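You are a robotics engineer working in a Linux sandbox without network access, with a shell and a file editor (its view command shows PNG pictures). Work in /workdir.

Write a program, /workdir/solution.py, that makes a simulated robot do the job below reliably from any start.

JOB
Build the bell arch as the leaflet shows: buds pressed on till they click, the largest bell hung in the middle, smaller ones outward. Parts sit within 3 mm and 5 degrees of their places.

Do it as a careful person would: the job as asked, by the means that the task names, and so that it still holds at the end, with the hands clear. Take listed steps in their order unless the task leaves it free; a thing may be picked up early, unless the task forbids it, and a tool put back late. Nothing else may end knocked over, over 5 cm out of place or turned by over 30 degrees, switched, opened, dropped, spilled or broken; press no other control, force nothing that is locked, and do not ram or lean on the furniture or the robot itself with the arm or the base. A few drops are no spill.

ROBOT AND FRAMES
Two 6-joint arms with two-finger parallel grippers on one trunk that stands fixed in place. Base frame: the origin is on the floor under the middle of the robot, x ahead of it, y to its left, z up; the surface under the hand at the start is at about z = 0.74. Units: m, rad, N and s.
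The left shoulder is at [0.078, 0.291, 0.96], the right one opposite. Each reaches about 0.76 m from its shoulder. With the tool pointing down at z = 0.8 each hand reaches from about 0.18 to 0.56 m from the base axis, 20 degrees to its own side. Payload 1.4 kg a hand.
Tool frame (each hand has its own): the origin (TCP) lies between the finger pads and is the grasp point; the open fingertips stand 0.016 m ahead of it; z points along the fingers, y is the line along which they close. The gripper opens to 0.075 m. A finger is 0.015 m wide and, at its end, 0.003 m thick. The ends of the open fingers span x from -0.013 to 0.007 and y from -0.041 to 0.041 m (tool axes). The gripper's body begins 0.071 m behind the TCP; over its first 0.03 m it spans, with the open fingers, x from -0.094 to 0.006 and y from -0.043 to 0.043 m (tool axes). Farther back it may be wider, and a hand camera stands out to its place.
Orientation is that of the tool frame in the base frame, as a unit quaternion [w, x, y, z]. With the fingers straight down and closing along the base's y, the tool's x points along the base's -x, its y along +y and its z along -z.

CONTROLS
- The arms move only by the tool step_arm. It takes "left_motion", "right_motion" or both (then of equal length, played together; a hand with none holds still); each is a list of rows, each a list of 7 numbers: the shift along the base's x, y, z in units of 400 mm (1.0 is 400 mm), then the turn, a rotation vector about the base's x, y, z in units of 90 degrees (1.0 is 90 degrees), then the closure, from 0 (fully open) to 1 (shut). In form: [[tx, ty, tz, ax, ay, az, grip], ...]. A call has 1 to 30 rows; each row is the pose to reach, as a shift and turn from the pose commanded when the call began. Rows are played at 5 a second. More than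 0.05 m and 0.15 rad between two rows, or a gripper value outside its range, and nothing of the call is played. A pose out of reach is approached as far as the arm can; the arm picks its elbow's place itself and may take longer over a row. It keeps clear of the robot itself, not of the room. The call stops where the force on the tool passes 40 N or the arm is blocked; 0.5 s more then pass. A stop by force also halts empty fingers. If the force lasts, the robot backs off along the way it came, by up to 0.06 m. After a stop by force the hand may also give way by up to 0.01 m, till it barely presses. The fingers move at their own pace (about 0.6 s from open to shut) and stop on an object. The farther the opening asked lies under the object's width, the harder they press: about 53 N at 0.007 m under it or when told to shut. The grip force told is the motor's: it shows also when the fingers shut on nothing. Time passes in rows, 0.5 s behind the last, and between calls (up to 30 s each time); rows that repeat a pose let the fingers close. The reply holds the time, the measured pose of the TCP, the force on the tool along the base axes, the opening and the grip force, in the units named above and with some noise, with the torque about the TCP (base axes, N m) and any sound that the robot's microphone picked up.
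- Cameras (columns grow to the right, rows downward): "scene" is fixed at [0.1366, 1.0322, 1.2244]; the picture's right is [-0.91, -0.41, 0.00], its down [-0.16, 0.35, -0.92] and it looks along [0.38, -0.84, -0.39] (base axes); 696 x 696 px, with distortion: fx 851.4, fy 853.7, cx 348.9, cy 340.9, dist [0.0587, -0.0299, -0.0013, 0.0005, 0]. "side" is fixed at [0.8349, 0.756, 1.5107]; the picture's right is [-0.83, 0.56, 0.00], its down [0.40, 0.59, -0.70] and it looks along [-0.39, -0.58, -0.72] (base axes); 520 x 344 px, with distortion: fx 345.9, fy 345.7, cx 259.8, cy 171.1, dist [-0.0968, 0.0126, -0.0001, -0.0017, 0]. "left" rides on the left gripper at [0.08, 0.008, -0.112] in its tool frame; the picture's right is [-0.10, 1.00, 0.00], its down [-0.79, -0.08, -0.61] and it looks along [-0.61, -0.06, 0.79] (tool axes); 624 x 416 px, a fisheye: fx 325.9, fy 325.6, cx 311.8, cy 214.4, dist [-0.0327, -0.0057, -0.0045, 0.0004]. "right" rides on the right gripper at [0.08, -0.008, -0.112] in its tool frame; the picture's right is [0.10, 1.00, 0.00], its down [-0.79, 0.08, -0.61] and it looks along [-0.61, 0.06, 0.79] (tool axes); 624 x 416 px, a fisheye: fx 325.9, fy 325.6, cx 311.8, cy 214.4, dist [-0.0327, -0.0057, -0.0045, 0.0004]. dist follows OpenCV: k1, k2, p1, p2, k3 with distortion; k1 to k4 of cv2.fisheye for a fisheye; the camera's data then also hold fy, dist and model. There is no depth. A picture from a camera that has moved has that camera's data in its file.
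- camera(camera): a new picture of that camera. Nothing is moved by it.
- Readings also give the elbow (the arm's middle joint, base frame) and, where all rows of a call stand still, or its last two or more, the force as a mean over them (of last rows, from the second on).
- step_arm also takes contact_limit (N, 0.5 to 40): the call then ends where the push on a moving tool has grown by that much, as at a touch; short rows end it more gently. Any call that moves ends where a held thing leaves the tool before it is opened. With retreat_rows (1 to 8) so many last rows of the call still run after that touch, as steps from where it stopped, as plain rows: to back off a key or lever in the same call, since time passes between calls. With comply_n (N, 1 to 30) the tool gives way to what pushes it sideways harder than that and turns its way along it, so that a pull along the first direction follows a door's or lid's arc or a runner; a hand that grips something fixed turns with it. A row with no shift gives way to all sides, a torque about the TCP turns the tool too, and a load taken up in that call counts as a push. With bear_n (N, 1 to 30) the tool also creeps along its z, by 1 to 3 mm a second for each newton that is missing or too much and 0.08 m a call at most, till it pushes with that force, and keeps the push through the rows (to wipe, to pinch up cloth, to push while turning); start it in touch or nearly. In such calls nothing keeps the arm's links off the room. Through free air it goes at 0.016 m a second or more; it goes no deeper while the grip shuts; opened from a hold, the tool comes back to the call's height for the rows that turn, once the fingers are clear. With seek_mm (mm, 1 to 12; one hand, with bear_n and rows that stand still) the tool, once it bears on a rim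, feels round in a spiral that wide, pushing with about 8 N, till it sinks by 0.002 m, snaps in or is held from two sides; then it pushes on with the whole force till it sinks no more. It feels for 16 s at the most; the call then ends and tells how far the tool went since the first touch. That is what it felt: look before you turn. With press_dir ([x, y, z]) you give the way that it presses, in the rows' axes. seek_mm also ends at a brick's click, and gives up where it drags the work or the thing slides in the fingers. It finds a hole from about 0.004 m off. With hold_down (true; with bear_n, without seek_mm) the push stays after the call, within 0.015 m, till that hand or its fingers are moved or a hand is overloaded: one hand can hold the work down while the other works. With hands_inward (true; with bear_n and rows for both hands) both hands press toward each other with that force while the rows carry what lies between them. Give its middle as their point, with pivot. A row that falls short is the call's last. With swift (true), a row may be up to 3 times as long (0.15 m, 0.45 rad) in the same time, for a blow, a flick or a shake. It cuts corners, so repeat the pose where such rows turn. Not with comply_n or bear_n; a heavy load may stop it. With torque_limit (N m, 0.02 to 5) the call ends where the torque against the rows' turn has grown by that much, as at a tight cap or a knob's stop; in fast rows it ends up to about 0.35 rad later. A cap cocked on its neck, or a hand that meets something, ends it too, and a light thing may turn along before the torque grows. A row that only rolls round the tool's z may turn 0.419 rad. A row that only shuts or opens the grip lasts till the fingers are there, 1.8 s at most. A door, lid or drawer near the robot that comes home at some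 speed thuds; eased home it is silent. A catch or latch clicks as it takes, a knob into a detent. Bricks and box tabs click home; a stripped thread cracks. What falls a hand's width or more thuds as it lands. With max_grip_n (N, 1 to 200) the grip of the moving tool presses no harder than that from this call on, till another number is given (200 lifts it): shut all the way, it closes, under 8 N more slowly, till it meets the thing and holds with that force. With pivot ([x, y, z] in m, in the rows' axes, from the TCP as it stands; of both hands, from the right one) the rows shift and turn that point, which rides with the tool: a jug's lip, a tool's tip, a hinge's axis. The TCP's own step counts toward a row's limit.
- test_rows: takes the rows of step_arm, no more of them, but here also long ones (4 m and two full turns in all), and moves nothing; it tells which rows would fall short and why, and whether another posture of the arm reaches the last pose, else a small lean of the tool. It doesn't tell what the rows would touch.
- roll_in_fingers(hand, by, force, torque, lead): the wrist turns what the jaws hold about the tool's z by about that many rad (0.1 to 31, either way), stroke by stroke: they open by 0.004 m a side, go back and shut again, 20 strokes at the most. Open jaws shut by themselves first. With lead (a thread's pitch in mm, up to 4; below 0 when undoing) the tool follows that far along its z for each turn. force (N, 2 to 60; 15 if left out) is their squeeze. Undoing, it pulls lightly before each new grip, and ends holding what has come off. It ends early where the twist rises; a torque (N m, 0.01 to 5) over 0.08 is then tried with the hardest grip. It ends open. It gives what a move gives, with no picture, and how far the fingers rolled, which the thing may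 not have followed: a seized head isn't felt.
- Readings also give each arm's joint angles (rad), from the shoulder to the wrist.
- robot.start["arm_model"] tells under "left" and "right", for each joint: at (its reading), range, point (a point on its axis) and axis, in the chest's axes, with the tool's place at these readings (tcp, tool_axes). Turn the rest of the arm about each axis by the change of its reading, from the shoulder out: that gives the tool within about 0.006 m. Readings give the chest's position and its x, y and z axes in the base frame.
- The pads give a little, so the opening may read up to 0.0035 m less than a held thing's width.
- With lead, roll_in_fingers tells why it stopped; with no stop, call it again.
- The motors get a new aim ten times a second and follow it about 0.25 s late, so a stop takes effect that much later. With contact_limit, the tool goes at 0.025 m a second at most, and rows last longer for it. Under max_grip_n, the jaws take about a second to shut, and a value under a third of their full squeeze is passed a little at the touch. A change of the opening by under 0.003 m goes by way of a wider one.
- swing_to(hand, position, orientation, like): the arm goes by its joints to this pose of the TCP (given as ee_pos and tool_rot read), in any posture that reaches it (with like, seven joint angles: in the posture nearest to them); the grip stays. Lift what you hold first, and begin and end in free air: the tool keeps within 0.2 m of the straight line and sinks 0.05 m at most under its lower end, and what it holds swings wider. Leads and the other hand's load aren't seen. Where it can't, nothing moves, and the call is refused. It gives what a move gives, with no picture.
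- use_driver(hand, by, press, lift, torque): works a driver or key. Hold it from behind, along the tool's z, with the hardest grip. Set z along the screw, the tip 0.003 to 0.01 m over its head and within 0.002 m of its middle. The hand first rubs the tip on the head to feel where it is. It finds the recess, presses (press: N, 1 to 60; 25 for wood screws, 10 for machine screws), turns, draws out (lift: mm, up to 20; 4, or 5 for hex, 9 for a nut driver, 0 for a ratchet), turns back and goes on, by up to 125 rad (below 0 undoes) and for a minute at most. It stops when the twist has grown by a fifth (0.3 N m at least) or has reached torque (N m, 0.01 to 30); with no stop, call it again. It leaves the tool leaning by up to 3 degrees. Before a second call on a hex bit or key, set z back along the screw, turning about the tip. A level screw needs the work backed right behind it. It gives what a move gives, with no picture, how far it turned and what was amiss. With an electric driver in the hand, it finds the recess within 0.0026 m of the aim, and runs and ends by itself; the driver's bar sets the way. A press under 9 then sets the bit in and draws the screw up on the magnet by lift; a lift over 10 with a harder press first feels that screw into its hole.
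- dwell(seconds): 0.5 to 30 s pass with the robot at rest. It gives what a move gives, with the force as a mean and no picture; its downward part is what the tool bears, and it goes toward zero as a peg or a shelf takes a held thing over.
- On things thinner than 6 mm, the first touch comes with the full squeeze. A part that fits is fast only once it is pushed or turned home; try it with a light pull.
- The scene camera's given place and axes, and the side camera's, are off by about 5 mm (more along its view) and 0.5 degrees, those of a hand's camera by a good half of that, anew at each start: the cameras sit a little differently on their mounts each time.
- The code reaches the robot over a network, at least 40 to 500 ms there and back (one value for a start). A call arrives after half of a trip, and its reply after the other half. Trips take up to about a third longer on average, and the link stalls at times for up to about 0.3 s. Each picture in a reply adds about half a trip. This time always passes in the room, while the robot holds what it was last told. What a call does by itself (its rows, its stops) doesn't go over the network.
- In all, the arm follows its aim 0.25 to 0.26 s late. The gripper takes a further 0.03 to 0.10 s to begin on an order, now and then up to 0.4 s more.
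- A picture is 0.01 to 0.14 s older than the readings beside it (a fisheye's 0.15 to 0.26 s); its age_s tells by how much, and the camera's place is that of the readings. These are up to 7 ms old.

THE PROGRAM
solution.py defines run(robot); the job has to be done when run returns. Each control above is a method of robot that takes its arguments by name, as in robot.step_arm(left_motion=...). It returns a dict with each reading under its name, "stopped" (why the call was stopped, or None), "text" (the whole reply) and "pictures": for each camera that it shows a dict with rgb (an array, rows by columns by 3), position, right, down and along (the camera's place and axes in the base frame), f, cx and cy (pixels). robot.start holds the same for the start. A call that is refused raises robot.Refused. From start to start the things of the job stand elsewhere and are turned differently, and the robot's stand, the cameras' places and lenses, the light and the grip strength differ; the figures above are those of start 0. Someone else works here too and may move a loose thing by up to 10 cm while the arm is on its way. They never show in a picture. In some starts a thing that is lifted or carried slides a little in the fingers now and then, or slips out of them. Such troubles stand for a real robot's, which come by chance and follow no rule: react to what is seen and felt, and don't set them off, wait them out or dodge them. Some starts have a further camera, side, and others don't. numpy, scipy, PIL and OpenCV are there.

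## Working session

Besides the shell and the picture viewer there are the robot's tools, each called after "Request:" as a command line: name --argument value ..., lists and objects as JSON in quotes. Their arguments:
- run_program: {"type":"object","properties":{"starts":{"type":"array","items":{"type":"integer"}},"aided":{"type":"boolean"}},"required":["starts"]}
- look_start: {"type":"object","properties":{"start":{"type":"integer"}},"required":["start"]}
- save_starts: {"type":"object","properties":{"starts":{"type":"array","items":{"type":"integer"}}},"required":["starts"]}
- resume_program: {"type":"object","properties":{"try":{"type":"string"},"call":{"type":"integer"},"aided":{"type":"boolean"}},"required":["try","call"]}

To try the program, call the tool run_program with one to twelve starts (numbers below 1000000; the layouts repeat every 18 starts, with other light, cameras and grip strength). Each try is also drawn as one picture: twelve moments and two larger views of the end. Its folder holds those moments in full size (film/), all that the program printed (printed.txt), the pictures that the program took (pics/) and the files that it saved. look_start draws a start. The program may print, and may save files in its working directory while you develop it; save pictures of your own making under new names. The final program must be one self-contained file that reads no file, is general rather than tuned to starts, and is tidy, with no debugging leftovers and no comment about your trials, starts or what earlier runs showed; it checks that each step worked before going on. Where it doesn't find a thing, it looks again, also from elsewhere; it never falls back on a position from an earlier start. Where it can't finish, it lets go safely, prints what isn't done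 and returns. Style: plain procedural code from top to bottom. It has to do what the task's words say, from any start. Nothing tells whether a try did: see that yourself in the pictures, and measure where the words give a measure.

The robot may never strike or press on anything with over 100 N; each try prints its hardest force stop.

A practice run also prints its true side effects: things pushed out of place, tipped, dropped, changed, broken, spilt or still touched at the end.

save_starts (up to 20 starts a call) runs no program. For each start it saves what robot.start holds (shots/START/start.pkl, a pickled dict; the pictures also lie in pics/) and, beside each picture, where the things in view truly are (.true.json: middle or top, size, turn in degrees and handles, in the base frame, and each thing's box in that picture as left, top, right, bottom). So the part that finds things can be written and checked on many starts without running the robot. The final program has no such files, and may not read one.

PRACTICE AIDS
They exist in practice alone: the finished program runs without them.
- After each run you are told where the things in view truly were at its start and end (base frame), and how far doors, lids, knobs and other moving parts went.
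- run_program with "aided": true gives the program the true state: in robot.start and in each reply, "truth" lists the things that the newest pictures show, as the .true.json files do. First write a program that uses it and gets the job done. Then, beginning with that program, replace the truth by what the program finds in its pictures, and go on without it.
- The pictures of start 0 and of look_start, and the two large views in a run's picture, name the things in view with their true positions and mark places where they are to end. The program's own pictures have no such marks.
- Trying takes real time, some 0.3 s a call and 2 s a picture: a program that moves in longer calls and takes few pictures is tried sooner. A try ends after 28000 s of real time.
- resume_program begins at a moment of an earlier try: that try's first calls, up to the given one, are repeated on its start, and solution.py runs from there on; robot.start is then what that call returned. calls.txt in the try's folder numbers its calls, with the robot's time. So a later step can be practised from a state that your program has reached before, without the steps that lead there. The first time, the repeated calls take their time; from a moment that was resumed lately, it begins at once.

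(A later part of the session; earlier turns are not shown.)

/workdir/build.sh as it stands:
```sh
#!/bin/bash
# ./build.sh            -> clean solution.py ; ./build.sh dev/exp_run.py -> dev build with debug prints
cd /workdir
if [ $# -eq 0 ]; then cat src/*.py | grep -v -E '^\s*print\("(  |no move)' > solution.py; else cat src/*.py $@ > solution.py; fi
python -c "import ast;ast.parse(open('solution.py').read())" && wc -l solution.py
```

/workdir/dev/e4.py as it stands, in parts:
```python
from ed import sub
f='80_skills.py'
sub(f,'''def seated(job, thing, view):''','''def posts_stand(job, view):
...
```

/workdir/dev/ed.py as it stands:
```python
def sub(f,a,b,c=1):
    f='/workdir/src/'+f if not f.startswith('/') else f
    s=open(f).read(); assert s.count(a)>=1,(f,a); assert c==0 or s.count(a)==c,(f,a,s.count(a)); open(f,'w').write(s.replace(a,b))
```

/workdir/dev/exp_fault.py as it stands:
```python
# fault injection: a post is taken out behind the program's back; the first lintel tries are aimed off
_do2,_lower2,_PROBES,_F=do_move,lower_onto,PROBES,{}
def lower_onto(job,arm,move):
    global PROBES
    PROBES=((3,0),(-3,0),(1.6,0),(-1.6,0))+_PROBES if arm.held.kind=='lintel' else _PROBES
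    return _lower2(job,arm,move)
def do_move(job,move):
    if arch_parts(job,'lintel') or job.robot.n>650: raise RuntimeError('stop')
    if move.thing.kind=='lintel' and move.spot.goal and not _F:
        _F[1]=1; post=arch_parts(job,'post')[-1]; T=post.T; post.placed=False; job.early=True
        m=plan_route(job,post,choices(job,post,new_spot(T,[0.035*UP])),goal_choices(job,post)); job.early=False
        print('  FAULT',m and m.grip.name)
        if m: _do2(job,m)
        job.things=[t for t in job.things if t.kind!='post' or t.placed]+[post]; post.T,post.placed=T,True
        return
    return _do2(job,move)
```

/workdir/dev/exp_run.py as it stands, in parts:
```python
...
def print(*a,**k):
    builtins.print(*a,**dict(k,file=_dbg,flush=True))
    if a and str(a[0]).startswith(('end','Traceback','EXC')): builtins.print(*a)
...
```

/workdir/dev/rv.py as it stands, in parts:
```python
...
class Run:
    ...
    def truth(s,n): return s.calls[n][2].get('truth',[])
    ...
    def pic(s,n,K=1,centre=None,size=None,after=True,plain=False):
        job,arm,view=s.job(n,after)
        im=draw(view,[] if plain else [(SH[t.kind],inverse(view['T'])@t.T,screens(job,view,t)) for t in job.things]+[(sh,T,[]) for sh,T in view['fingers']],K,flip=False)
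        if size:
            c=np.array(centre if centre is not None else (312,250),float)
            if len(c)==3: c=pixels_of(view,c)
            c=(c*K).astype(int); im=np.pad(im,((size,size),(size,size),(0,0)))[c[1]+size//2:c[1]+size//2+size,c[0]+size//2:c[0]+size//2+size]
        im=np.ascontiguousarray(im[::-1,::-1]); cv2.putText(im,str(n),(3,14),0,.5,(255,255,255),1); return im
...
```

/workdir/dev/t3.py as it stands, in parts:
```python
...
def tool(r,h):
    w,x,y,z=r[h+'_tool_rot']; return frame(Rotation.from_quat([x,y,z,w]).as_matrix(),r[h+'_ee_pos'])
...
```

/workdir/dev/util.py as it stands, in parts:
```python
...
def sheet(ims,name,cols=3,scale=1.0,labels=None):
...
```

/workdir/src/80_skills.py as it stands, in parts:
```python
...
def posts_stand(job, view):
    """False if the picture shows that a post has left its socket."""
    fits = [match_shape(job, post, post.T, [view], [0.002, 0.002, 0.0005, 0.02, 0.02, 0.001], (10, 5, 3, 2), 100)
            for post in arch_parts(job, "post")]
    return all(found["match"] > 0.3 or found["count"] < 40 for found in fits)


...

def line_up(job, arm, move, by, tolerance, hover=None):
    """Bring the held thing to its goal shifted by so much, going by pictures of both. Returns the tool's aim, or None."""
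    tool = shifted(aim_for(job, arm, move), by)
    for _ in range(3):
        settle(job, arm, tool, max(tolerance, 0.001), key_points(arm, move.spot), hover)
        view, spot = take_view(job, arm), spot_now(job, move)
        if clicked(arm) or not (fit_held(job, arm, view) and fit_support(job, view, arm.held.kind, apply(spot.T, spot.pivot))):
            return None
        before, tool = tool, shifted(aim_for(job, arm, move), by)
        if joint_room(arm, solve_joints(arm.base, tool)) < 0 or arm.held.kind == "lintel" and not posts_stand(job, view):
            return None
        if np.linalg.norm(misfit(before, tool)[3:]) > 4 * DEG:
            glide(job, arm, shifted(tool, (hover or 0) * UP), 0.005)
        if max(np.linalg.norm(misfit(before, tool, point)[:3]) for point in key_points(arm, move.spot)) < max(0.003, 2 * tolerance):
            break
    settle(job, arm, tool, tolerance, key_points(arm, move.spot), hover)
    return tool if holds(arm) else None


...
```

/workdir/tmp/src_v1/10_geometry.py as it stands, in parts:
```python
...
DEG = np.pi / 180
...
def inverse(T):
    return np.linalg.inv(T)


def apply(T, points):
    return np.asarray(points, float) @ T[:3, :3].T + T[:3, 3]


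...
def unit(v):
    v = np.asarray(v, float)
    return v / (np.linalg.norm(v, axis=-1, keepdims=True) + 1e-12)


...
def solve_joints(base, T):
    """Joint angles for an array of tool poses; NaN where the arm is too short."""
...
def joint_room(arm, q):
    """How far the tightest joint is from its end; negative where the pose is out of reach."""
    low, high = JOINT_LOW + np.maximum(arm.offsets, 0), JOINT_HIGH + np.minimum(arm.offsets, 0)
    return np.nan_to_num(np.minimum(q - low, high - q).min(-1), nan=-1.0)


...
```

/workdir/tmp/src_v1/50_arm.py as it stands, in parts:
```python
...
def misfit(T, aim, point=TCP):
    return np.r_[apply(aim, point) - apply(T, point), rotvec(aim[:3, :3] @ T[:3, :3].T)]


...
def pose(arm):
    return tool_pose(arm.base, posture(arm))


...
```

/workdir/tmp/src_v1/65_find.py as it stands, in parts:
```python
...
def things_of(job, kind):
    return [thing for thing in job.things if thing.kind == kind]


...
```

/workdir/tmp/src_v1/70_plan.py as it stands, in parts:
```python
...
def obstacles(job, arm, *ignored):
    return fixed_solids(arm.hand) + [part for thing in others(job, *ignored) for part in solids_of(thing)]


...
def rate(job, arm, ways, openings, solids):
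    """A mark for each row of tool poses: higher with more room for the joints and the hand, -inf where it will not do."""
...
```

Request:
run_program --starts '[110,66,128,47,39,108]' --aided true

```text
start 110: the program ran to its end; ended at 592 s after 354 calls; force stops 0; side effects: none; picture: runs/022_start110/film.png
truly, at the start (base frame, m): rosewood plinth middle [0.459, 0.2, 0.775], turned 101.0 degrees; turned post middle [0.526, 0.557, 0.847], turned 60.0 degrees; turned post middle [0.432, -0.178, 0.847], turned 116.0 degrees; lintel middle [0.29, 0.209, 0.799], turned -90.0 degrees; tiny brass bell middle [0.289, -0.066, 0.78], turned -146.0 degrees; small brass bell middle [0.286, 0.511, 0.783], turned 148.0 degrees; medium brass bell middle [0.492, -0.192, 0.786], turned 3.0 degrees; large brass bell middle [0.457, 0.701, 0.752], turned -4.0 degrees; medium brass bell middle [0.347, 0.562, 0.786], turned -80.0 degrees; small brass bell middle [0.274, -0.012, 0.783], turned 115.0 degrees; tiny brass bell middle [0.355, -0.21, 0.78], turned -50.0 degrees; brass bud middle [0.426, 0.548, 0.778], turned 46.0 degrees; brass bud middle [0.568, -0.093, 0.75], turned 76.0 degrees; blue felt board middle [0.374, 0.21, 0.755], turned -90.0 degrees
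truly, at the end (base frame, m): rosewood plinth middle [0.46, 0.2, 0.775], turned 101.0 degrees; turned post middle [0.41, 0.358, 0.862], turned 37.0 degrees; turned post middle [0.474, 0.035, 0.862], turned 136.0 degrees; lintel middle [0.461, 0.201, 0.95], turned 101.0 degrees; tiny brass bell middle [0.289, -0.066, 0.78], turned -146.0 degrees; small brass bell middle [0.286, 0.511, 0.783], turned 148.0 degrees; medium brass bell middle [0.492, -0.192, 0.786], turned 3.0 degrees; large brass bell middle [0.457, 0.701, 0.752], turned -4.0 degrees; medium brass bell middle [0.347, 0.562, 0.786], turned -80.0 degrees; small brass bell middle [0.274, -0.012, 0.783], turned 115.0 degrees; tiny brass bell middle [0.355, -0.21, 0.78], turned -50.0 degrees; brass bud middle [0.426, 0.548, 0.778], turned 46.0 degrees; brass bud middle [0.568, -0.093, 0.75], turned 76.0 degrees; blue felt board middle [0.374, 0.21, 0.755], turned -90.0 degrees; bell arch leaflet middle [0.69, 0.342, 0.873], turned -82.0 degrees
EXC stop
end 354 591.8 968 left ['bud', 'large', 'medium', 'small', 'tiny']

start 66: the program ran to its end; ended at 778 s after 474 calls; force stops 0; side effects: none; picture: runs/022_start66/film.png
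truly, at the start (base frame, m): rosewood plinth middle [0.533, 0.195, 0.775], turned -89.0 degrees; turned post middle [0.452, 0.169, 0.847], turned 98.0 degrees; turned post middle [0.66, -0.124, 0.83], turned -17.0 degrees; lintel middle [0.379, 0.193, 0.799], turned -89.0 degrees; tiny brass bell middle [0.321, 0.036, 0.78], turned -55.0 degrees; small brass bell middle [0.61, 0.439, 0.783], turned 106.0 degrees; medium brass bell middle [0.692, -0.018, 0.75], turned -84.0 degrees; large brass bell middle [0.422, 0.45, 0.789], turned -1.0 degrees; medium brass bell middle [0.373, 0.602, 0.786], turned 132.0 degrees; small brass bell middle [0.361, -0.066, 0.783], turned 16.0 degrees; tiny brass bell middle [0.489, -0.224, 0.78], turned 174.0 degrees; brass bud middle [0.471, 0.51, 0.778], turned 129.0 degrees; brass bud middle [0.527, -0.165, 0.778], turned -56.0 degrees; blue felt board middle [0.463, 0.194, 0.755], turned -89.0 degrees
truly, at the end (base frame, m): rosewood plinth middle [0.534, 0.196, 0.775], turned -89.0 degrees; turned post middle [0.549, 0.36, 0.862], turned 130.0 degrees; turned post middle [0.555, 0.031, 0.862], turned 76.0 degrees; lintel middle [0.532, 0.196, 0.95], turned -89.0 degrees; tiny brass bell middle [0.321, 0.036, 0.78], turned -55.0 degrees; small brass bell middle [0.61, 0.439, 0.783], turned 106.0 degrees; medium brass bell middle [0.438, -0.087, 0.768], turned -157.0 degrees; large brass bell middle [0.422, 0.45, 0.789], turned -1.0 degrees; medium brass bell middle [0.373, 0.602, 0.786], turned 132.0 degrees; small brass bell middle [0.361, -0.066, 0.783], turned 16.0 degrees; tiny brass bell middle [0.489, -0.224, 0.78], turned 174.0 degrees; brass bud middle [0.471, 0.51, 0.778], turned 129.0 degrees; brass bud middle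 [0.528, -0.165, 0.778], turned -56.0 degrees; blue felt board middle [0.463, 0.194, 0.755], turned -89.0 degrees; bell arch leaflet middle [0.836, 0.318, 0.873], turned -70.0 degrees
EXC stop
end 474 777.8 1348 left ['bud', 'large', 'medium', 'small', 'tiny']

start 128: the program ran to its end; ended at 464 s after 309 calls; force stops 0; side effects: none; picture: runs/022_start128/film.png
truly, at the start (base frame, m): rosewood plinth middle [0.459, 0.2, 0.775], turned 101.0 degrees; turned post middle [0.526, 0.557, 0.847], turned 59.0 degrees; turned post middle [0.432, -0.178, 0.847], turned 116.0 degrees; lintel middle [0.29, 0.209, 0.799], turned -90.0 degrees; tiny brass bell middle [0.289, -0.066, 0.78], turned -146.0 degrees; small brass bell middle [0.286, 0.511, 0.783], turned 148.0 degrees; medium brass bell middle [0.492, -0.193, 0.786], turned 3.0 degrees; large brass bell middle [0.457, 0.701, 0.752], turned -4.0 degrees; medium brass bell middle [0.347, 0.562, 0.786], turned -80.0 degrees; small brass bell middle [0.274, -0.012, 0.783], turned 115.0 degrees; tiny brass bell middle [0.355, -0.21, 0.78], turned -51.0 degrees; brass bud middle [0.426, 0.548, 0.778], turned 46.0 degrees; brass bud middle [0.568, -0.093, 0.75], turned 76.0 degrees; blue felt board middle [0.374, 0.21, 0.755], turned -90.0 degrees
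truly, at the end (base frame, m): rosewood plinth middle [0.46, 0.2, 0.775], turned 101.0 degrees; turned post middle [0.41, 0.359, 0.862], turned 39.0 degrees; turned post middle [0.474, 0.035, 0.862], turned 138.0 degrees; lintel middle [0.462, 0.2, 0.95], turned 101.0 degrees; tiny brass bell middle [0.289, -0.066, 0.78], turned -146.0 degrees; small brass bell middle [0.286, 0.511, 0.783], turned 148.0 degrees; medium brass bell middle [0.492, -0.193, 0.786], turned 3.0 degrees; large brass bell middle [0.457, 0.701, 0.752], turned -4.0 degrees; medium brass bell middle [0.347, 0.562, 0.786], turned -80.0 degrees; small brass bell middle [0.274, -0.012, 0.783], turned 115.0 degrees; tiny brass bell middle [0.355, -0.21, 0.78], turned -51.0 degrees; brass bud middle [0.426, 0.548, 0.778], turned 46.0 degrees; brass bud middle [0.568, -0.093, 0.75], turned 76.0 degrees; blue felt board middle [0.374, 0.21, 0.755], turned -90.0 degrees; bell arch leaflet middle [0.69, 0.342, 0.873], turned -82.0 degrees
EXC stop
end 309 463.7 768 left ['bud', 'large', 'medium', 'small', 'tiny']

start 47: the program ran to its end; ended at 498 s after 291 calls; force stops 0; side effects: none; picture: runs/022_start47/film.png
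truly, at the start (base frame, m): rosewood plinth middle [0.441, 0.044, 0.775], turned -87.0 degrees; turned post middle [0.531, 0.204, 0.83], turned 172.0 degrees; turned post middle [0.648, -0.187, 0.755], turned 92.0 degrees; lintel middle [0.278, 0.012, 0.792], turned 105.0 degrees; tiny brass bell middle [0.283, -0.214, 0.78], turned -87.0 degrees; small brass bell middle [0.354, 0.381, 0.783], turned -75.0 degrees; medium brass bell middle [0.521, -0.297, 0.786], turned 66.0 degrees; large brass bell middle [0.298, 0.361, 0.789], turned -93.0 degrees; medium brass bell middle [0.394, 0.273, 0.786], turned -108.0 degrees; small brass bell middle [0.238, -0.217, 0.783], turned 86.0 degrees; tiny brass bell middle [0.327, -0.384, 0.78], turned 17.0 degrees; brass bud middle [0.257, 0.418, 0.778], turned -139.0 degrees; brass bud middle [0.341, -0.336, 0.778], turned 3.0 degrees; blue felt board middle [0.371, 0.041, 0.755], turned -87.0 degrees
truly, at the end (base frame, m): rosewood plinth middle [0.441, 0.044, 0.775], turned -87.0 degrees; turned post middle [0.451, 0.21, 0.862], turned 166.0 degrees; turned post middle [0.467, -0.12, 0.862], turned 131.0 degrees; lintel middle [0.44, 0.044, 0.95], turned -87.0 degrees; tiny brass bell middle [0.283, -0.214, 0.78], turned -87.0 degrees; small brass bell middle [0.354, 0.381, 0.783], turned -75.0 degrees; medium brass bell middle [0.521, -0.297, 0.786], turned 66.0 degrees; large brass bell middle [0.298, 0.361, 0.789], turned -93.0 degrees; medium brass bell middle [0.394, 0.273, 0.786], turned -108.0 degrees; small brass bell middle [0.238, -0.217, 0.783], turned 86.0 degrees; tiny brass bell middle [0.327, -0.384, 0.78], turned 17.0 degrees; brass bud middle [0.257, 0.418, 0.778], turned -139.0 degrees; brass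 bud middle [0.341, -0.336, 0.778], turned 3.0 degrees; blue felt board middle [0.371, 0.041, 0.755], turned -87.0 degrees; bell arch leaflet middle [0.719, 0.24, 0.873], turned -99.0 degrees
EXC stop
end 291 498.0 830 left ['bud', 'large', 'medium', 'small', 'tiny']

start 39: the program ran to its end; ended at 761 s after 505 calls; force stops 0; side effects: none; picture: runs/022_start39/film.png
truly, at the start (base frame, m): rosewood plinth middle [0.383, 0.059, 0.775], turned -91.0 degrees; turned post middle [0.532, 0.236, 0.755], turned 27.0 degrees; turned post middle [0.298, -0.049, 0.847], turned 146.0 degrees; lintel middle [0.229, 0.062, 0.799], turned -91.0 degrees; tiny brass bell middle [0.185, -0.188, 0.78], turned -114.0 degrees; small brass bell middle [0.463, 0.47, 0.783], turned -12.0 degrees; medium brass bell middle [0.339, -0.332, 0.786], turned 92.0 degrees; large brass bell middle [0.369, 0.515, 0.777], turned -119.0 degrees; medium brass bell middle [0.205, 0.353, 0.786], turned -48.0 degrees; small brass bell middle [0.324, -0.184, 0.783], turned 37.0 degrees; tiny brass bell middle [0.273, -0.42, 0.747], turned -51.0 degrees; brass bud middle [0.27, 0.391, 0.778], turned 93.0 degrees; brass bud middle [0.481, -0.263, 0.76], turned -128.0 degrees; blue felt board middle [0.313, 0.06, 0.755], turned -91.0 degrees; bell arch leaflet middle [0.67, 0.253, 0.873], turned -74.0 degrees
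truly, at the end (base frame, m): rosewood plinth middle [0.385, 0.061, 0.775], turned -92.0 degrees; turned post middle [0.408, 0.226, 0.863], turned 33.0 degrees; turned post middle [0.399, -0.105, 0.863], turned 128.0 degrees; lintel middle [0.384, 0.061, 0.95], turned -92.0 degrees; tiny brass bell middle [0.185, -0.188, 0.78], turned -114.0 degrees; small brass bell middle [0.463, 0.469, 0.783], turned -12.0 degrees; medium brass bell middle [0.339, -0.332, 0.786], turned 92.0 degrees; large brass bell middle [0.37, 0.515, 0.777], turned -117.0 degrees; medium brass bell middle [0.205, 0.353, 0.786], turned -48.0 degrees; small brass bell middle [0.324, -0.184, 0.783], turned 37.0 degrees; tiny brass bell middle [0.273, -0.42, 0.747], turned -51.0 degrees; brass bud middle [0.271, 0.391, 0.778], turned 93.0 degrees; brass bud middle [0.481, -0.263, 0.76], turned -128.0 degrees; blue felt board middle [0.313, 0.06, 0.755], turned -91.0 degrees; bell arch leaflet middle [0.67, 0.253, 0.873], turned -74.0 degrees
EXC stop
end 505 760.9 1303 left ['bud', 'large', 'medium', 'small', 'tiny']

start 108: the program ran to its end; ended at 492 s after 269 calls; force stops 0; side effects: none; picture: runs/022_start108/film.png
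truly, at the start (base frame, m): rosewood plinth middle [0.481, 0.198, 0.775], turned -90.0 degrees; turned post middle [0.561, 0.587, 0.847], turned -155.0 degrees; turned post middle [0.398, -0.205, 0.847], turned -97.0 degrees; lintel middle [0.326, 0.198, 0.799], turned -90.0 degrees; tiny brass bell middle [0.311, -0.052, 0.78], turned -90.0 degrees; small brass bell middle [0.632, 0.5, 0.748], turned -94.0 degrees; medium brass bell middle [0.627, -0.156, 0.75], turned 82.0 degrees; large brass bell middle [0.445, 0.565, 0.789], turned -78.0 degrees; medium brass bell middle [0.418, 0.445, 0.786], turned -21.0 degrees; small brass bell middle [0.363, -0.058, 0.783], turned 144.0 degrees; tiny brass bell middle [0.343, -0.231, 0.78], turned 163.0 degrees; brass bud middle [0.554, 0.436, 0.778], turned 67.0 degrees; brass bud middle [0.282, -0.159, 0.778], turned -107.0 degrees; blue felt board middle [0.411, 0.198, 0.755], turned -90.0 degrees
truly, at the end (base frame, m): rosewood plinth middle [0.481, 0.199, 0.775], turned -90.0 degrees; turned post middle [0.499, 0.363, 0.862], turned -129.0 degrees; turned post middle [0.499, 0.033, 0.862], turned -90.0 degrees; lintel middle [0.48, 0.198, 0.95], turned -90.0 degrees; tiny brass bell middle [0.311, -0.052, 0.78], turned -90.0 degrees; small brass bell middle [0.632, 0.5, 0.748], turned -94.0 degrees; medium brass bell middle [0.627, -0.156, 0.75], turned 82.0 degrees; large brass bell middle [0.445, 0.565, 0.789], turned -78.0 degrees; medium brass bell middle [0.418, 0.445, 0.786], turned -21.0 degrees; small brass bell middle [0.363, -0.058, 0.783], turned 144.0 degrees; tiny brass bell middle [0.343, -0.231, 0.78], turned 163.0 degrees; brass bud middle [0.554, 0.436, 0.778], turned 67.0 degrees; brass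 bud middle [0.282, -0.159, 0.778], turned -107.0 degrees; blue felt board middle [0.411, 0.198, 0.755], turned -90.0 degrees; bell arch leaflet middle [0.75, 0.303, 0.873], turned -95.0 degrees
EXC stop
end 269 491.4 780 left ['bud', 'large', 'medium', 'small', 'tiny']
```

```bash
cd /workdir; cat > dev/brief.sh <<'E'
#!/bin/bash
# compact trace of a dev run
awk '/^#/{printf "\n%s %s %s %s %s %s %s: ",$1,$4,$5,$6,$7,$8,$9; next} {if($1=="lower") printf "L%s,%s:%s ",$2,$3,substr($4,1,1); else if($1=="home") printf "h%s ",$2; else if($1=="down") printf "D%s ",$2; else if ($1=="check") printf "C%s ",$3; else if($1=="unwedge"||$1=="hang"||$1=="failed"||$1=="LOSE"||$1=="FAULT"||$1=="blocked"||$1=="unseen"||$1=="no"||$1=="lean"||$1=="pressed"||$1=="REFUSED") {$1=$1; printf "%s; ",$0} else if($1=="press") printf "p"}' /workdir/runs/$1/dbg.txt; echo
E
chmod +x dev/brief.sh; for s in 110 66 128 47 39 108; do echo "== $s"; dev/brief.sh 022_start$s | cut -c1-420; done
```

```text
== 110

#28 post goal -1 left pin 27: L0,0:T h1.5 h-0.2 D0.8 C0.64 
#54 post goal 1 right belly 58: L0,0:T h0.9 h0.3 D0.2 C0.74 
#85 lintel rest left crest 0 p0.0: FAULT pin; 
#105 post rest left pin 20 p0.0: 
#124 lintel goal 0 left hooks 16: failed 0.0465 []; C0.7 C0.15 C0.1 C0.08 C0.08 LOSE #157-161 post [408. 358. 854.] [374. 479. 839.]; 
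#161 post goal -1 left pin 10: L0,0:F L-1,0:F L1,0:F L-2,0:T h4.3 h2.3 h1.8 D3.0 C0.56 
#233 lintel goal 0 left hooks 16: unwedge [ 0.4 7.6 -0.3]; L3,0:F L-3,0:F unwedge [ 0.1 3.8 -0.1]; L1.6,0:F L-1.6,0:F L0,0:F L-1,0:T h11.1 h-1.5 h-1.8 D-0.1 C0.58 
== 66

#28 medium rest left rim 0 p0.0: 
#49 post goal 1 left pin 20: L0,0:F L-1,0:F L1,0:F L-2,0:T h0.4 D0.4 C0.57 
#115 post goal -1 right belly 58: L0,0:F L-1,0:T h0.2 D0.6 C0.68 FAULT pin; 
#162 post rest left pin 40 p0.0: 
#180 lintel goal 0 left hooks 28: failed 0.0464 []; C0.64 C0.09 C0.08 LOSE #216-221 post [553. 35. 855.] [706. 194. 754.]; 
#221 post rest left belly 121 p0.0: 
#224 post rest left belly 121 p0.0: 
#247 post rest right belly -86 p0.0: 
#271 post goal -1 left belly -51: L0,0:F L-1,0:F L1,0:F L-2,0:F L2,0:F L0,0:F L0,1:T h-2.0 h-1.9 D-1.2 C0.57 
#361 lintel rest left crest 0 p0.0: 
#380 lintel goal 0 left hooks 42: L3,0:F L-3,0:F L1.6,0:F L-1.6,0:F L0,0:T h11.2 h-1.8 h-1.7 D-0.8 C0.6 
== 128

#28 post goal -1 left pin 27: L0,0:F L-1,0:T h0.2 h-1.4 D-6.3 C0.69 
#74 post goal 1 right belly 58: L0,0:F L-1,0:T h0.8 h-0.2 D0.6 C0.61 
#119 lintel rest left crest 0 p0.0: FAULT pin; 
#138 post rest left pin 10 p0.0: 
#155 lintel goal 0 left hooks 16: failed 0.0466 []; C0.7 C0.13 C0.09 C0.09 C0.08 LOSE #188-192 post [408. 358. 854.] [377. 481. 837.]; 
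#192 post goal -1 left pin 10: L0,0:F L-1,0:F L1,0:F L-2,0:T h4.1 h2.4 D3.9 C0.57 
#249 lintel goal 0 left hooks 16: unwedge [ 0.3 8.1 -0.3]; L3,0:F unwedge [ 0.3 4.8 -0.3]; L-3,0:F L1.6,0:T h10.5 h-1.1 h-1.9 D0.2 C0.56 
== 47

#28 post goal 1 left pin 20: L0,0:T h0.1 D0.1 C0.53 no move post; LOSE #54-68 post [390. 127. 774.] [ 641. -188. 753.]; 
#68 post rest right belly 114 p0.0: 
#86 post goal -1 right belly 58: L0,0:T h2.0 h-0.1 D-0.0 C0.71 
#117 lintel rest left crest 0 p0.0: FAULT pin; 
#137 post rest right pin 20 p0.0: 
#155 lintel goal 0 left hooks 35: failed 0.0465 []; C0.6 C0.08 C0.15 LOSE #192-196 post [ 464. -119. 853.] [ 448. -174. 792.]; 
#196 post goal -1 right belly 58: L0,0:T h0.2 h-0.5 D-0.1 C0.67 
#227 lintel goal 0 right hooks 35: L3,0:F L-3,0:F L1.6,0:T h8.7 h-1.1 D0.5 C0.52 
== 39

#28 post goal -1 right pin 10: L0,0:F L-1,0:F L1,0:T h15.9 L-2,0:T h-0.8 h-3.3 D-0.0 C0.57 
#92 post goal 1 left belly 65: L0,0:F L-1,0:F L1,0:F L-2,0:T h14.3 L2,0:F L0,0:F L0,1:F L0,-1:F L-3,0:F L3,0:F L1,1:F L-1,-1:F L1,-1:F L-1,1:F failed 0.0252 []; C0.65 
#274 post rest left belly 93 p0.0: 
#292 post goal 1 left belly 58: L0,0:T h1.0 h0.8 D0.4 C0.77 
#319 lintel rest left crest 0 p0.0: FAULT pin; 
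#336 post rest left pin 10 p0.0: 
#355 lintel goal 0 right hooks 35: failed 0.0467 []; C0.61 C0.1 C0.13 LOSE #391-395 post [407. 223. 855.] [275. 271. 839.]; 
#395 post goal 1 left pin 10: L0,0:T h1.0 h-3.5 D-1.0 C0.52 
#425 lintel goal 0 left hooks 35: L3,0:F unwedge [ 0.9 -12.9 0. ]; L-3,0:F unwedge [ 0.2 -7.8 -0.1]; L1.6,0:F L-1.6,0:T h7.3 h-0.5 D-0.3 C0.56 
== 108

#28 post goal 1 left belly 58: L0,0:T h0.3 h-0.7 D-0.1 C0.72 
#56 post goal -1 right belly 58: L0,0:T h0.9 h0.1 D0.3 C0.69 
#86 lintel rest left crest 0 p0.0: FAULT pin; 
#105 post rest left pin 20 p0.0: 
#123 lintel goal 0 left hooks 35: failed 0.0468 []; C0.54 C0.13 C0.1 C0.18 LOSE #159-163 post [494. 364. 855.] [338. 266. 780.]; 
#163 post rest left belly 58 p0.0: 
#181 post goal 1 left pin 20: L0,0:T h0.1 h-1.7 D-1.8 C0.57 
#209 lintel goal 0 left hooks 50: L3,0:F L-3,0:F L1.6,0:T h9.0 h1.2 D0.6 C0.57 
```

```bash
cd /workdir/dev && awk '/^#92 /{on=1} /^#274/{on=0} on' ../runs/022_start39/dbg.txt | cut -c1-120 | head -30; cat > t119.py <<'E'
from rv import *
name,a,b=sys.argv[1],int(sys.argv[2]),int(sys.argv[3]); R=Run(name); ims=[]
for n,v in R.views.items():
    if a<=n<=b and v['by'][-1]=='line_up':
        job,arm,view=R.job(n,True); t=arm.held
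        if t is None: continue
        T=pose(arm)@arm.grasp; pl=things_of(job,'plinth')[0]; c=apply(T,(0,0,.08925))
        tr=min((u for u in R.truth(n) if 'post' in u['name']),key=lambda u:np.linalg.norm(u['centre']-c)); tp=[u for u in R.truth(n) if 'plinth' in u['name']]
        print(n,'post est-true',((c-tr['centre'])*1000).round(1),'tilt est',(T[:2,2]/DEG).round(1),'true',tr.get('tilt',0),'plinth est-true',((apply(pl.T,(0,0,.0175))-tp[0]['centre'])*1000).round(1) if tp else '', 'peg',(apply(inverse(pl.T),T[:3,3])*1000).round(1))
        if len(ims)<6: ims+=[R.pic(n,4,T[:3,3]+[0,0,.02],520)]
sheet(ims,'a',3)
E
python t119.py 022_start39 100 265
```

```text
#92 t160 r278 post goal 1 left belly 65 p0.0 m0.9 from [529. 244. 755.]
  take [ 0.7 -0.4 -0.7] 25.5
  lower 0 0 False [-4.2  7.1  0.7] [-1.6  1.3  7.8] []
  lower -1 0 False [-0.6  3.1  0.9] [-3.3 -1.1  9.3] []
  lower 1 0 False [1. 4. 1.] [-1.5  1.3  8.2] []
  lower -2 0 True [-0.7  1.3  5.2] [ 1.2 -0.5  3. ] []
  home 14.3 [-9.1  5.1 24.1]
  lower 2 0 False [-4.3  3.3  0.3] [-2.4  1.3  9.2] []
  lower 0 0 False [-0.3  3.1  0.7] [-2.1  0.8  9.4] []
  lower 0 1 False [-1.6  0.9  0.2] [-4.7  0.3 14.7] []
  lower 0 -1 False [-0.8  1.5  0.9] [-4.2 -1.4 12.7] []
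  lower -3 0 False [-0.1  1.5 -0.4] [-5.4  0.  20. ] []
  lower 3 0 False [-2.6  2.6 -0. ] [-4.9  1.9 14.2] []
  lower 1 1 False [0.5 1.3 1.7] [-5.   3.1 19. ] []
  lower -1 -1 False [-1.2  1.4 -0.8] [-5.9  2.  19.7] []
  lower 1 -1 False [-1.2  0.4  0.4] [-3.4  1.5 17.4] []
  lower -1 1 False [-0.5  1.3 -0.7] [-4.8 -1.7 16.8] []
  failed 0.0252 []
  check post 0.65 226 [-0.2 -0.1 -0.1] [ 0.1  0.3 -0. ]
110 post est-true [-2.6 -3.1  5.9] tilt est [ 0.8 -0.5] true 1 plinth est-true [-3.4 -2.5  6. ] peg [ 17.9 170.6  60.4]
112 post est-true [-2.2 -3.2  6.4] tilt est [0.4 1.9] true 2 plinth est-true [-3.4 -3.7  6.7] peg [ 15.7 162.8  66.5]
116 post est-true [-3.3 -4.   5.8] tilt est [0.7 0.3] true 1 plinth est-true [-3.4 -2.9  5.4] peg [ 20.8 168.1  42.1]
127 post est-true [-3.3 -3.1  6. ] tilt est [ 3.4 -7. ] true 8 plinth est-true [-3.7 -3.2  5.9] peg [ 15.5 176.4  42. ]
130 post est-true [-2.4 -0.2  7.6] tilt est [-0.6  0.5] true 1 plinth est-true [-2.1 -1.7  7.8] peg [ 18.  167.   39.1]
138 post est-true [-3.8 -2.6  7.2] tilt est [ 0.8 -3.8] true 4 plinth est-true [-3.3 -2.9  7.4] peg [ 20.1 171.8  41.3]
140 post est-true [-3.5 -1.8  7.4] tilt est [ 1.4 -2.1] true 3 plinth est-true [-2.9 -2.6  8.4] peg [ 20.9 166.6  43.6]
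153 post est-true [-2.  -0.2  7.6] tilt est [-0.4  0.2] true 0 plinth est-true [-1.3 -4.3  7.6] peg [ 20.8 172.3  44.2]
162 post est-true [-3.  -2.6  7.7] tilt est [-0.9 -0.6] true 0 plinth est-true [-2.6 -5.8  7.7] peg [ 17.7 164.8  40.4]
171 post est-true [-3.3 -1.3  8. ] tilt est [ 0.5 -2. ] true 2 plinth est-true [-2.  -5.   8.4] peg [ 18.  168.4  38.9]
181 post est-true [-2.3 -2.4  7.7] tilt est [-0.1  0.3] true 0 plinth est-true [-3.3 -6.   8.2] peg [ 20.4 169.   38.5]
191 post est-true [-3.6 -0.1  8.4] tilt est [-1.2 -0.2] true 1 plinth est-true [-2.3 -1.9  7.5] peg [ 18.3 163.9  40.6]
193 post est-true [-2.5 -0.8  8.3] tilt est [-1.5 -1.6] true 1 plinth est-true [-0.8 -0.   7.3] peg [ 20.4 165.4  41.7]
202 post est-true [-1.8  0.7  8.2] tilt est [-0.3  0.2] true 0 plinth est-true [-1.5 -0.5  7.6] peg [ 17.1 171.4  38.2]
210 post est-true [-2.5 -2.2  8. ] tilt est [ 0.3 -1.3] true 1 plinth est-true [-1.3 -2.3  7.2] peg [ 19.3 165.9  39.1]
218 post est-true [-1.1  1.2  8.5] tilt est [-0.3  0.3] true 0 plinth est-true [-0.1  1.   7.3] peg [ 19.4 163.4  38.6]
221 post est-true [-2.7 -1.   7.9] tilt est [-2.  -0.8] true 1 plinth est-true [-1.3 -0.4  7.7] peg [ 23.  169.5  40.8]
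232 post est-true [-2.2 -0.2  8. ] tilt est [-0.4 -0.1] true 1 plinth est-true [-0.8  0.1  7.2] peg [ 18.9 168.6  42.3]
239 post est-true [-2.8 -2.1  8.6] tilt est [-0.5 -1.1] true 1 plinth est-true [-1.7 -1.6  7.1] peg [ 17.6 166.9  37.9]
249 post est-true [-2.1 -1.2  8.2] tilt est [-1.3 -1.1] true 1 plinth est-true [-1.2 -0.5  7.4] peg [ 19.7 168.7  39.5]
```

View /workdir/tmp/a.png

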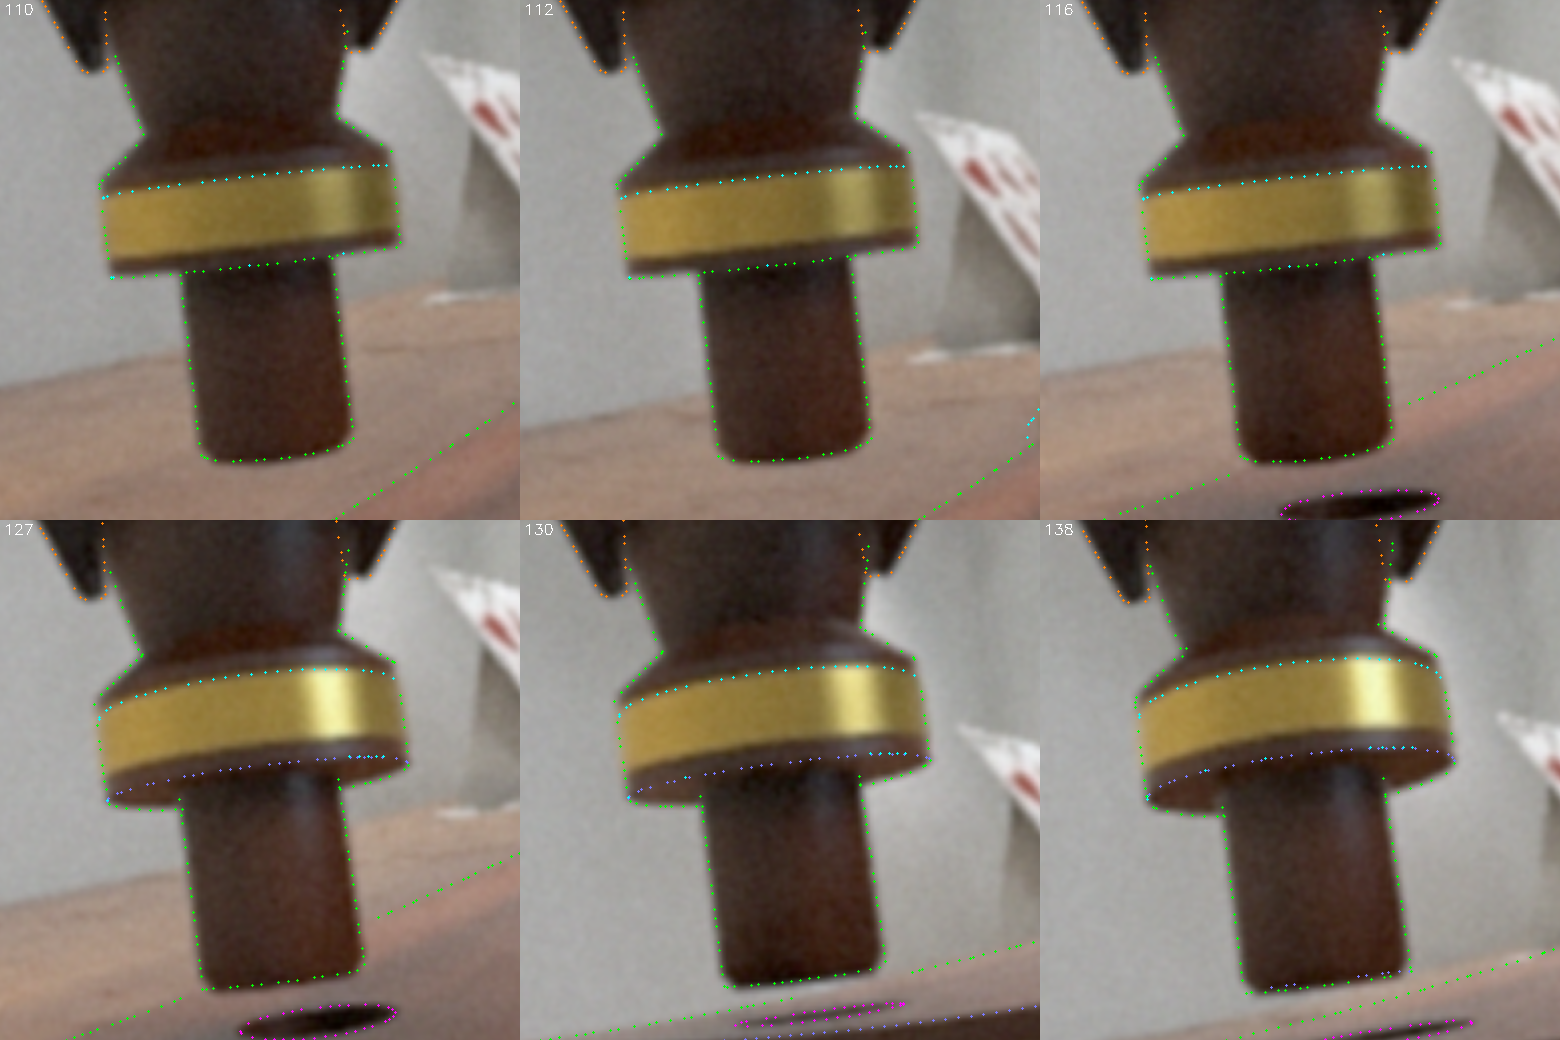

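```bash
cd /workdir/dev && python - <<'E'
from ed import sub
f='80_skills.py'
sub(f,'''def line_up(job, arm, move, by, tolerance, hover=None):''','''def cannot_go_on(job, arm, move, tool, view):
    """Whether the aim is out of reach, a post is missing under the lintel, or a held post has turned so far in the fingers
    that the hand would lack room or see the socket edge on."""
    if joint_room(arm, solve_joints(arm.base, tool)) < 0 or arm.held.kind == "lintel" and not posts_stand(job, view):
        return True
    if arm.held.kind != "post" or np.linalg.norm(misfit(move.leave, tool)[3:]) < 6 * DEG:
        return False
    steep = unit((tool @ arm.mount - tool @ arm.grasp)[:3, 3])[2]
    print("  steep", steep)
    return steep < 0.02 or np.isinf(rate(job, arm, tool[None, None], np.array([arm.opening]), obstacles(job, arm, arm.held))[0])


def line_up(job, arm, move, by, tolerance, hover=None):''')
sub(f,'''        if joint_room(arm, solve_joints(arm.base, tool)) < 0 or arm.held.kind == "lintel" and not posts_stand(job, view):
            return None
''','''        if cannot_go_on(job, arm, move, tool, view):
            return None
''')
E
cat > t120.py <<'E'
from rv import *
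import re
# elevation of the camera over the peg's end at each line_up picture of belly grips
for name in sys.argv[1:]:
    moves=[(int(l.split()[0][1:]),l) for l in open(f'../runs/{name}/dbg.txt') if l.startswith('#')]
    spans=[(a,b,l) for (a,l),(b,_) in zip(moves,moves[1:]) if 'post goal' in l and 'belly' in l]
    if not spans: continue
    R=Run(name)
    for a,b,l in spans:
        out=[]
        for n,v in R.views.items():
            if a<n<b and v['by'][-1]=='line_up':
                arm=v['after']['arms'][v['hand']]
                if arm.held is not None: out.append(round(unit((inverse(arm.grasp)@arm.mount)[:3,3])[2],2))
        print(name,l.split()[6:9],*out)
E
python t120.py 022_start{39,66,128} 018_start{88,89,92,93,94,95,97,98,99,102}
```

```text
022_start39 ['left', 'belly', '65'] 0.15 0.15 0.15 0.03 0.03 -0.03 -0.03 -0.03 -0.03 -0.07 -0.07 -0.06 -0.08 -0.07 -0.08 -0.07 -0.08 -0.08 -0.08 -0.08
022_start39 ['left', 'belly', '58'] 0.3 0.3
022_start66 ['right', 'belly', '58'] 0.29 0.3 0.3
022_start66 ['left', 'belly', '-51'] 0.97 0.97 0.97 0.97 0.97 0.97 0.97 0.97
022_start128 ['right', 'belly', '58'] 0.29 0.28 0.29
018_start88 ['right', 'belly', '-65'] 0.91 0.91 0.91
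018_start92 ['right', 'belly', '58'] 0.29 0.29
018_start93 ['left', 'belly', '58']
018_start93 ['left', 'belly', '58'] 0.29 0.29
018_start94 ['left', 'belly', '58'] 0.32 0.32
018_start95 ['right', 'belly', '58'] 0.28 0.28
018_start97 ['right', 'belly', '58'] 0.28 0.28
018_start102 ['right', 'belly', '58'] 0.31 0.32 0.29 0.29
```

```bash
cd /workdir && sed -i 's/return steep < 0.02 or/return steep < 0.05 or/' src/80_skills.py && ./build.sh && python dev/unused.py && awk 'length>140' solution.py; ./build.sh dev/exp_run.py; df -h /workdir | tail -1
```

```text
2479 solution.py
undefined []
attrs only stored set()
key once _motion
2548 solution.py
/dev/vda        252G   16G   67G  19% /
```

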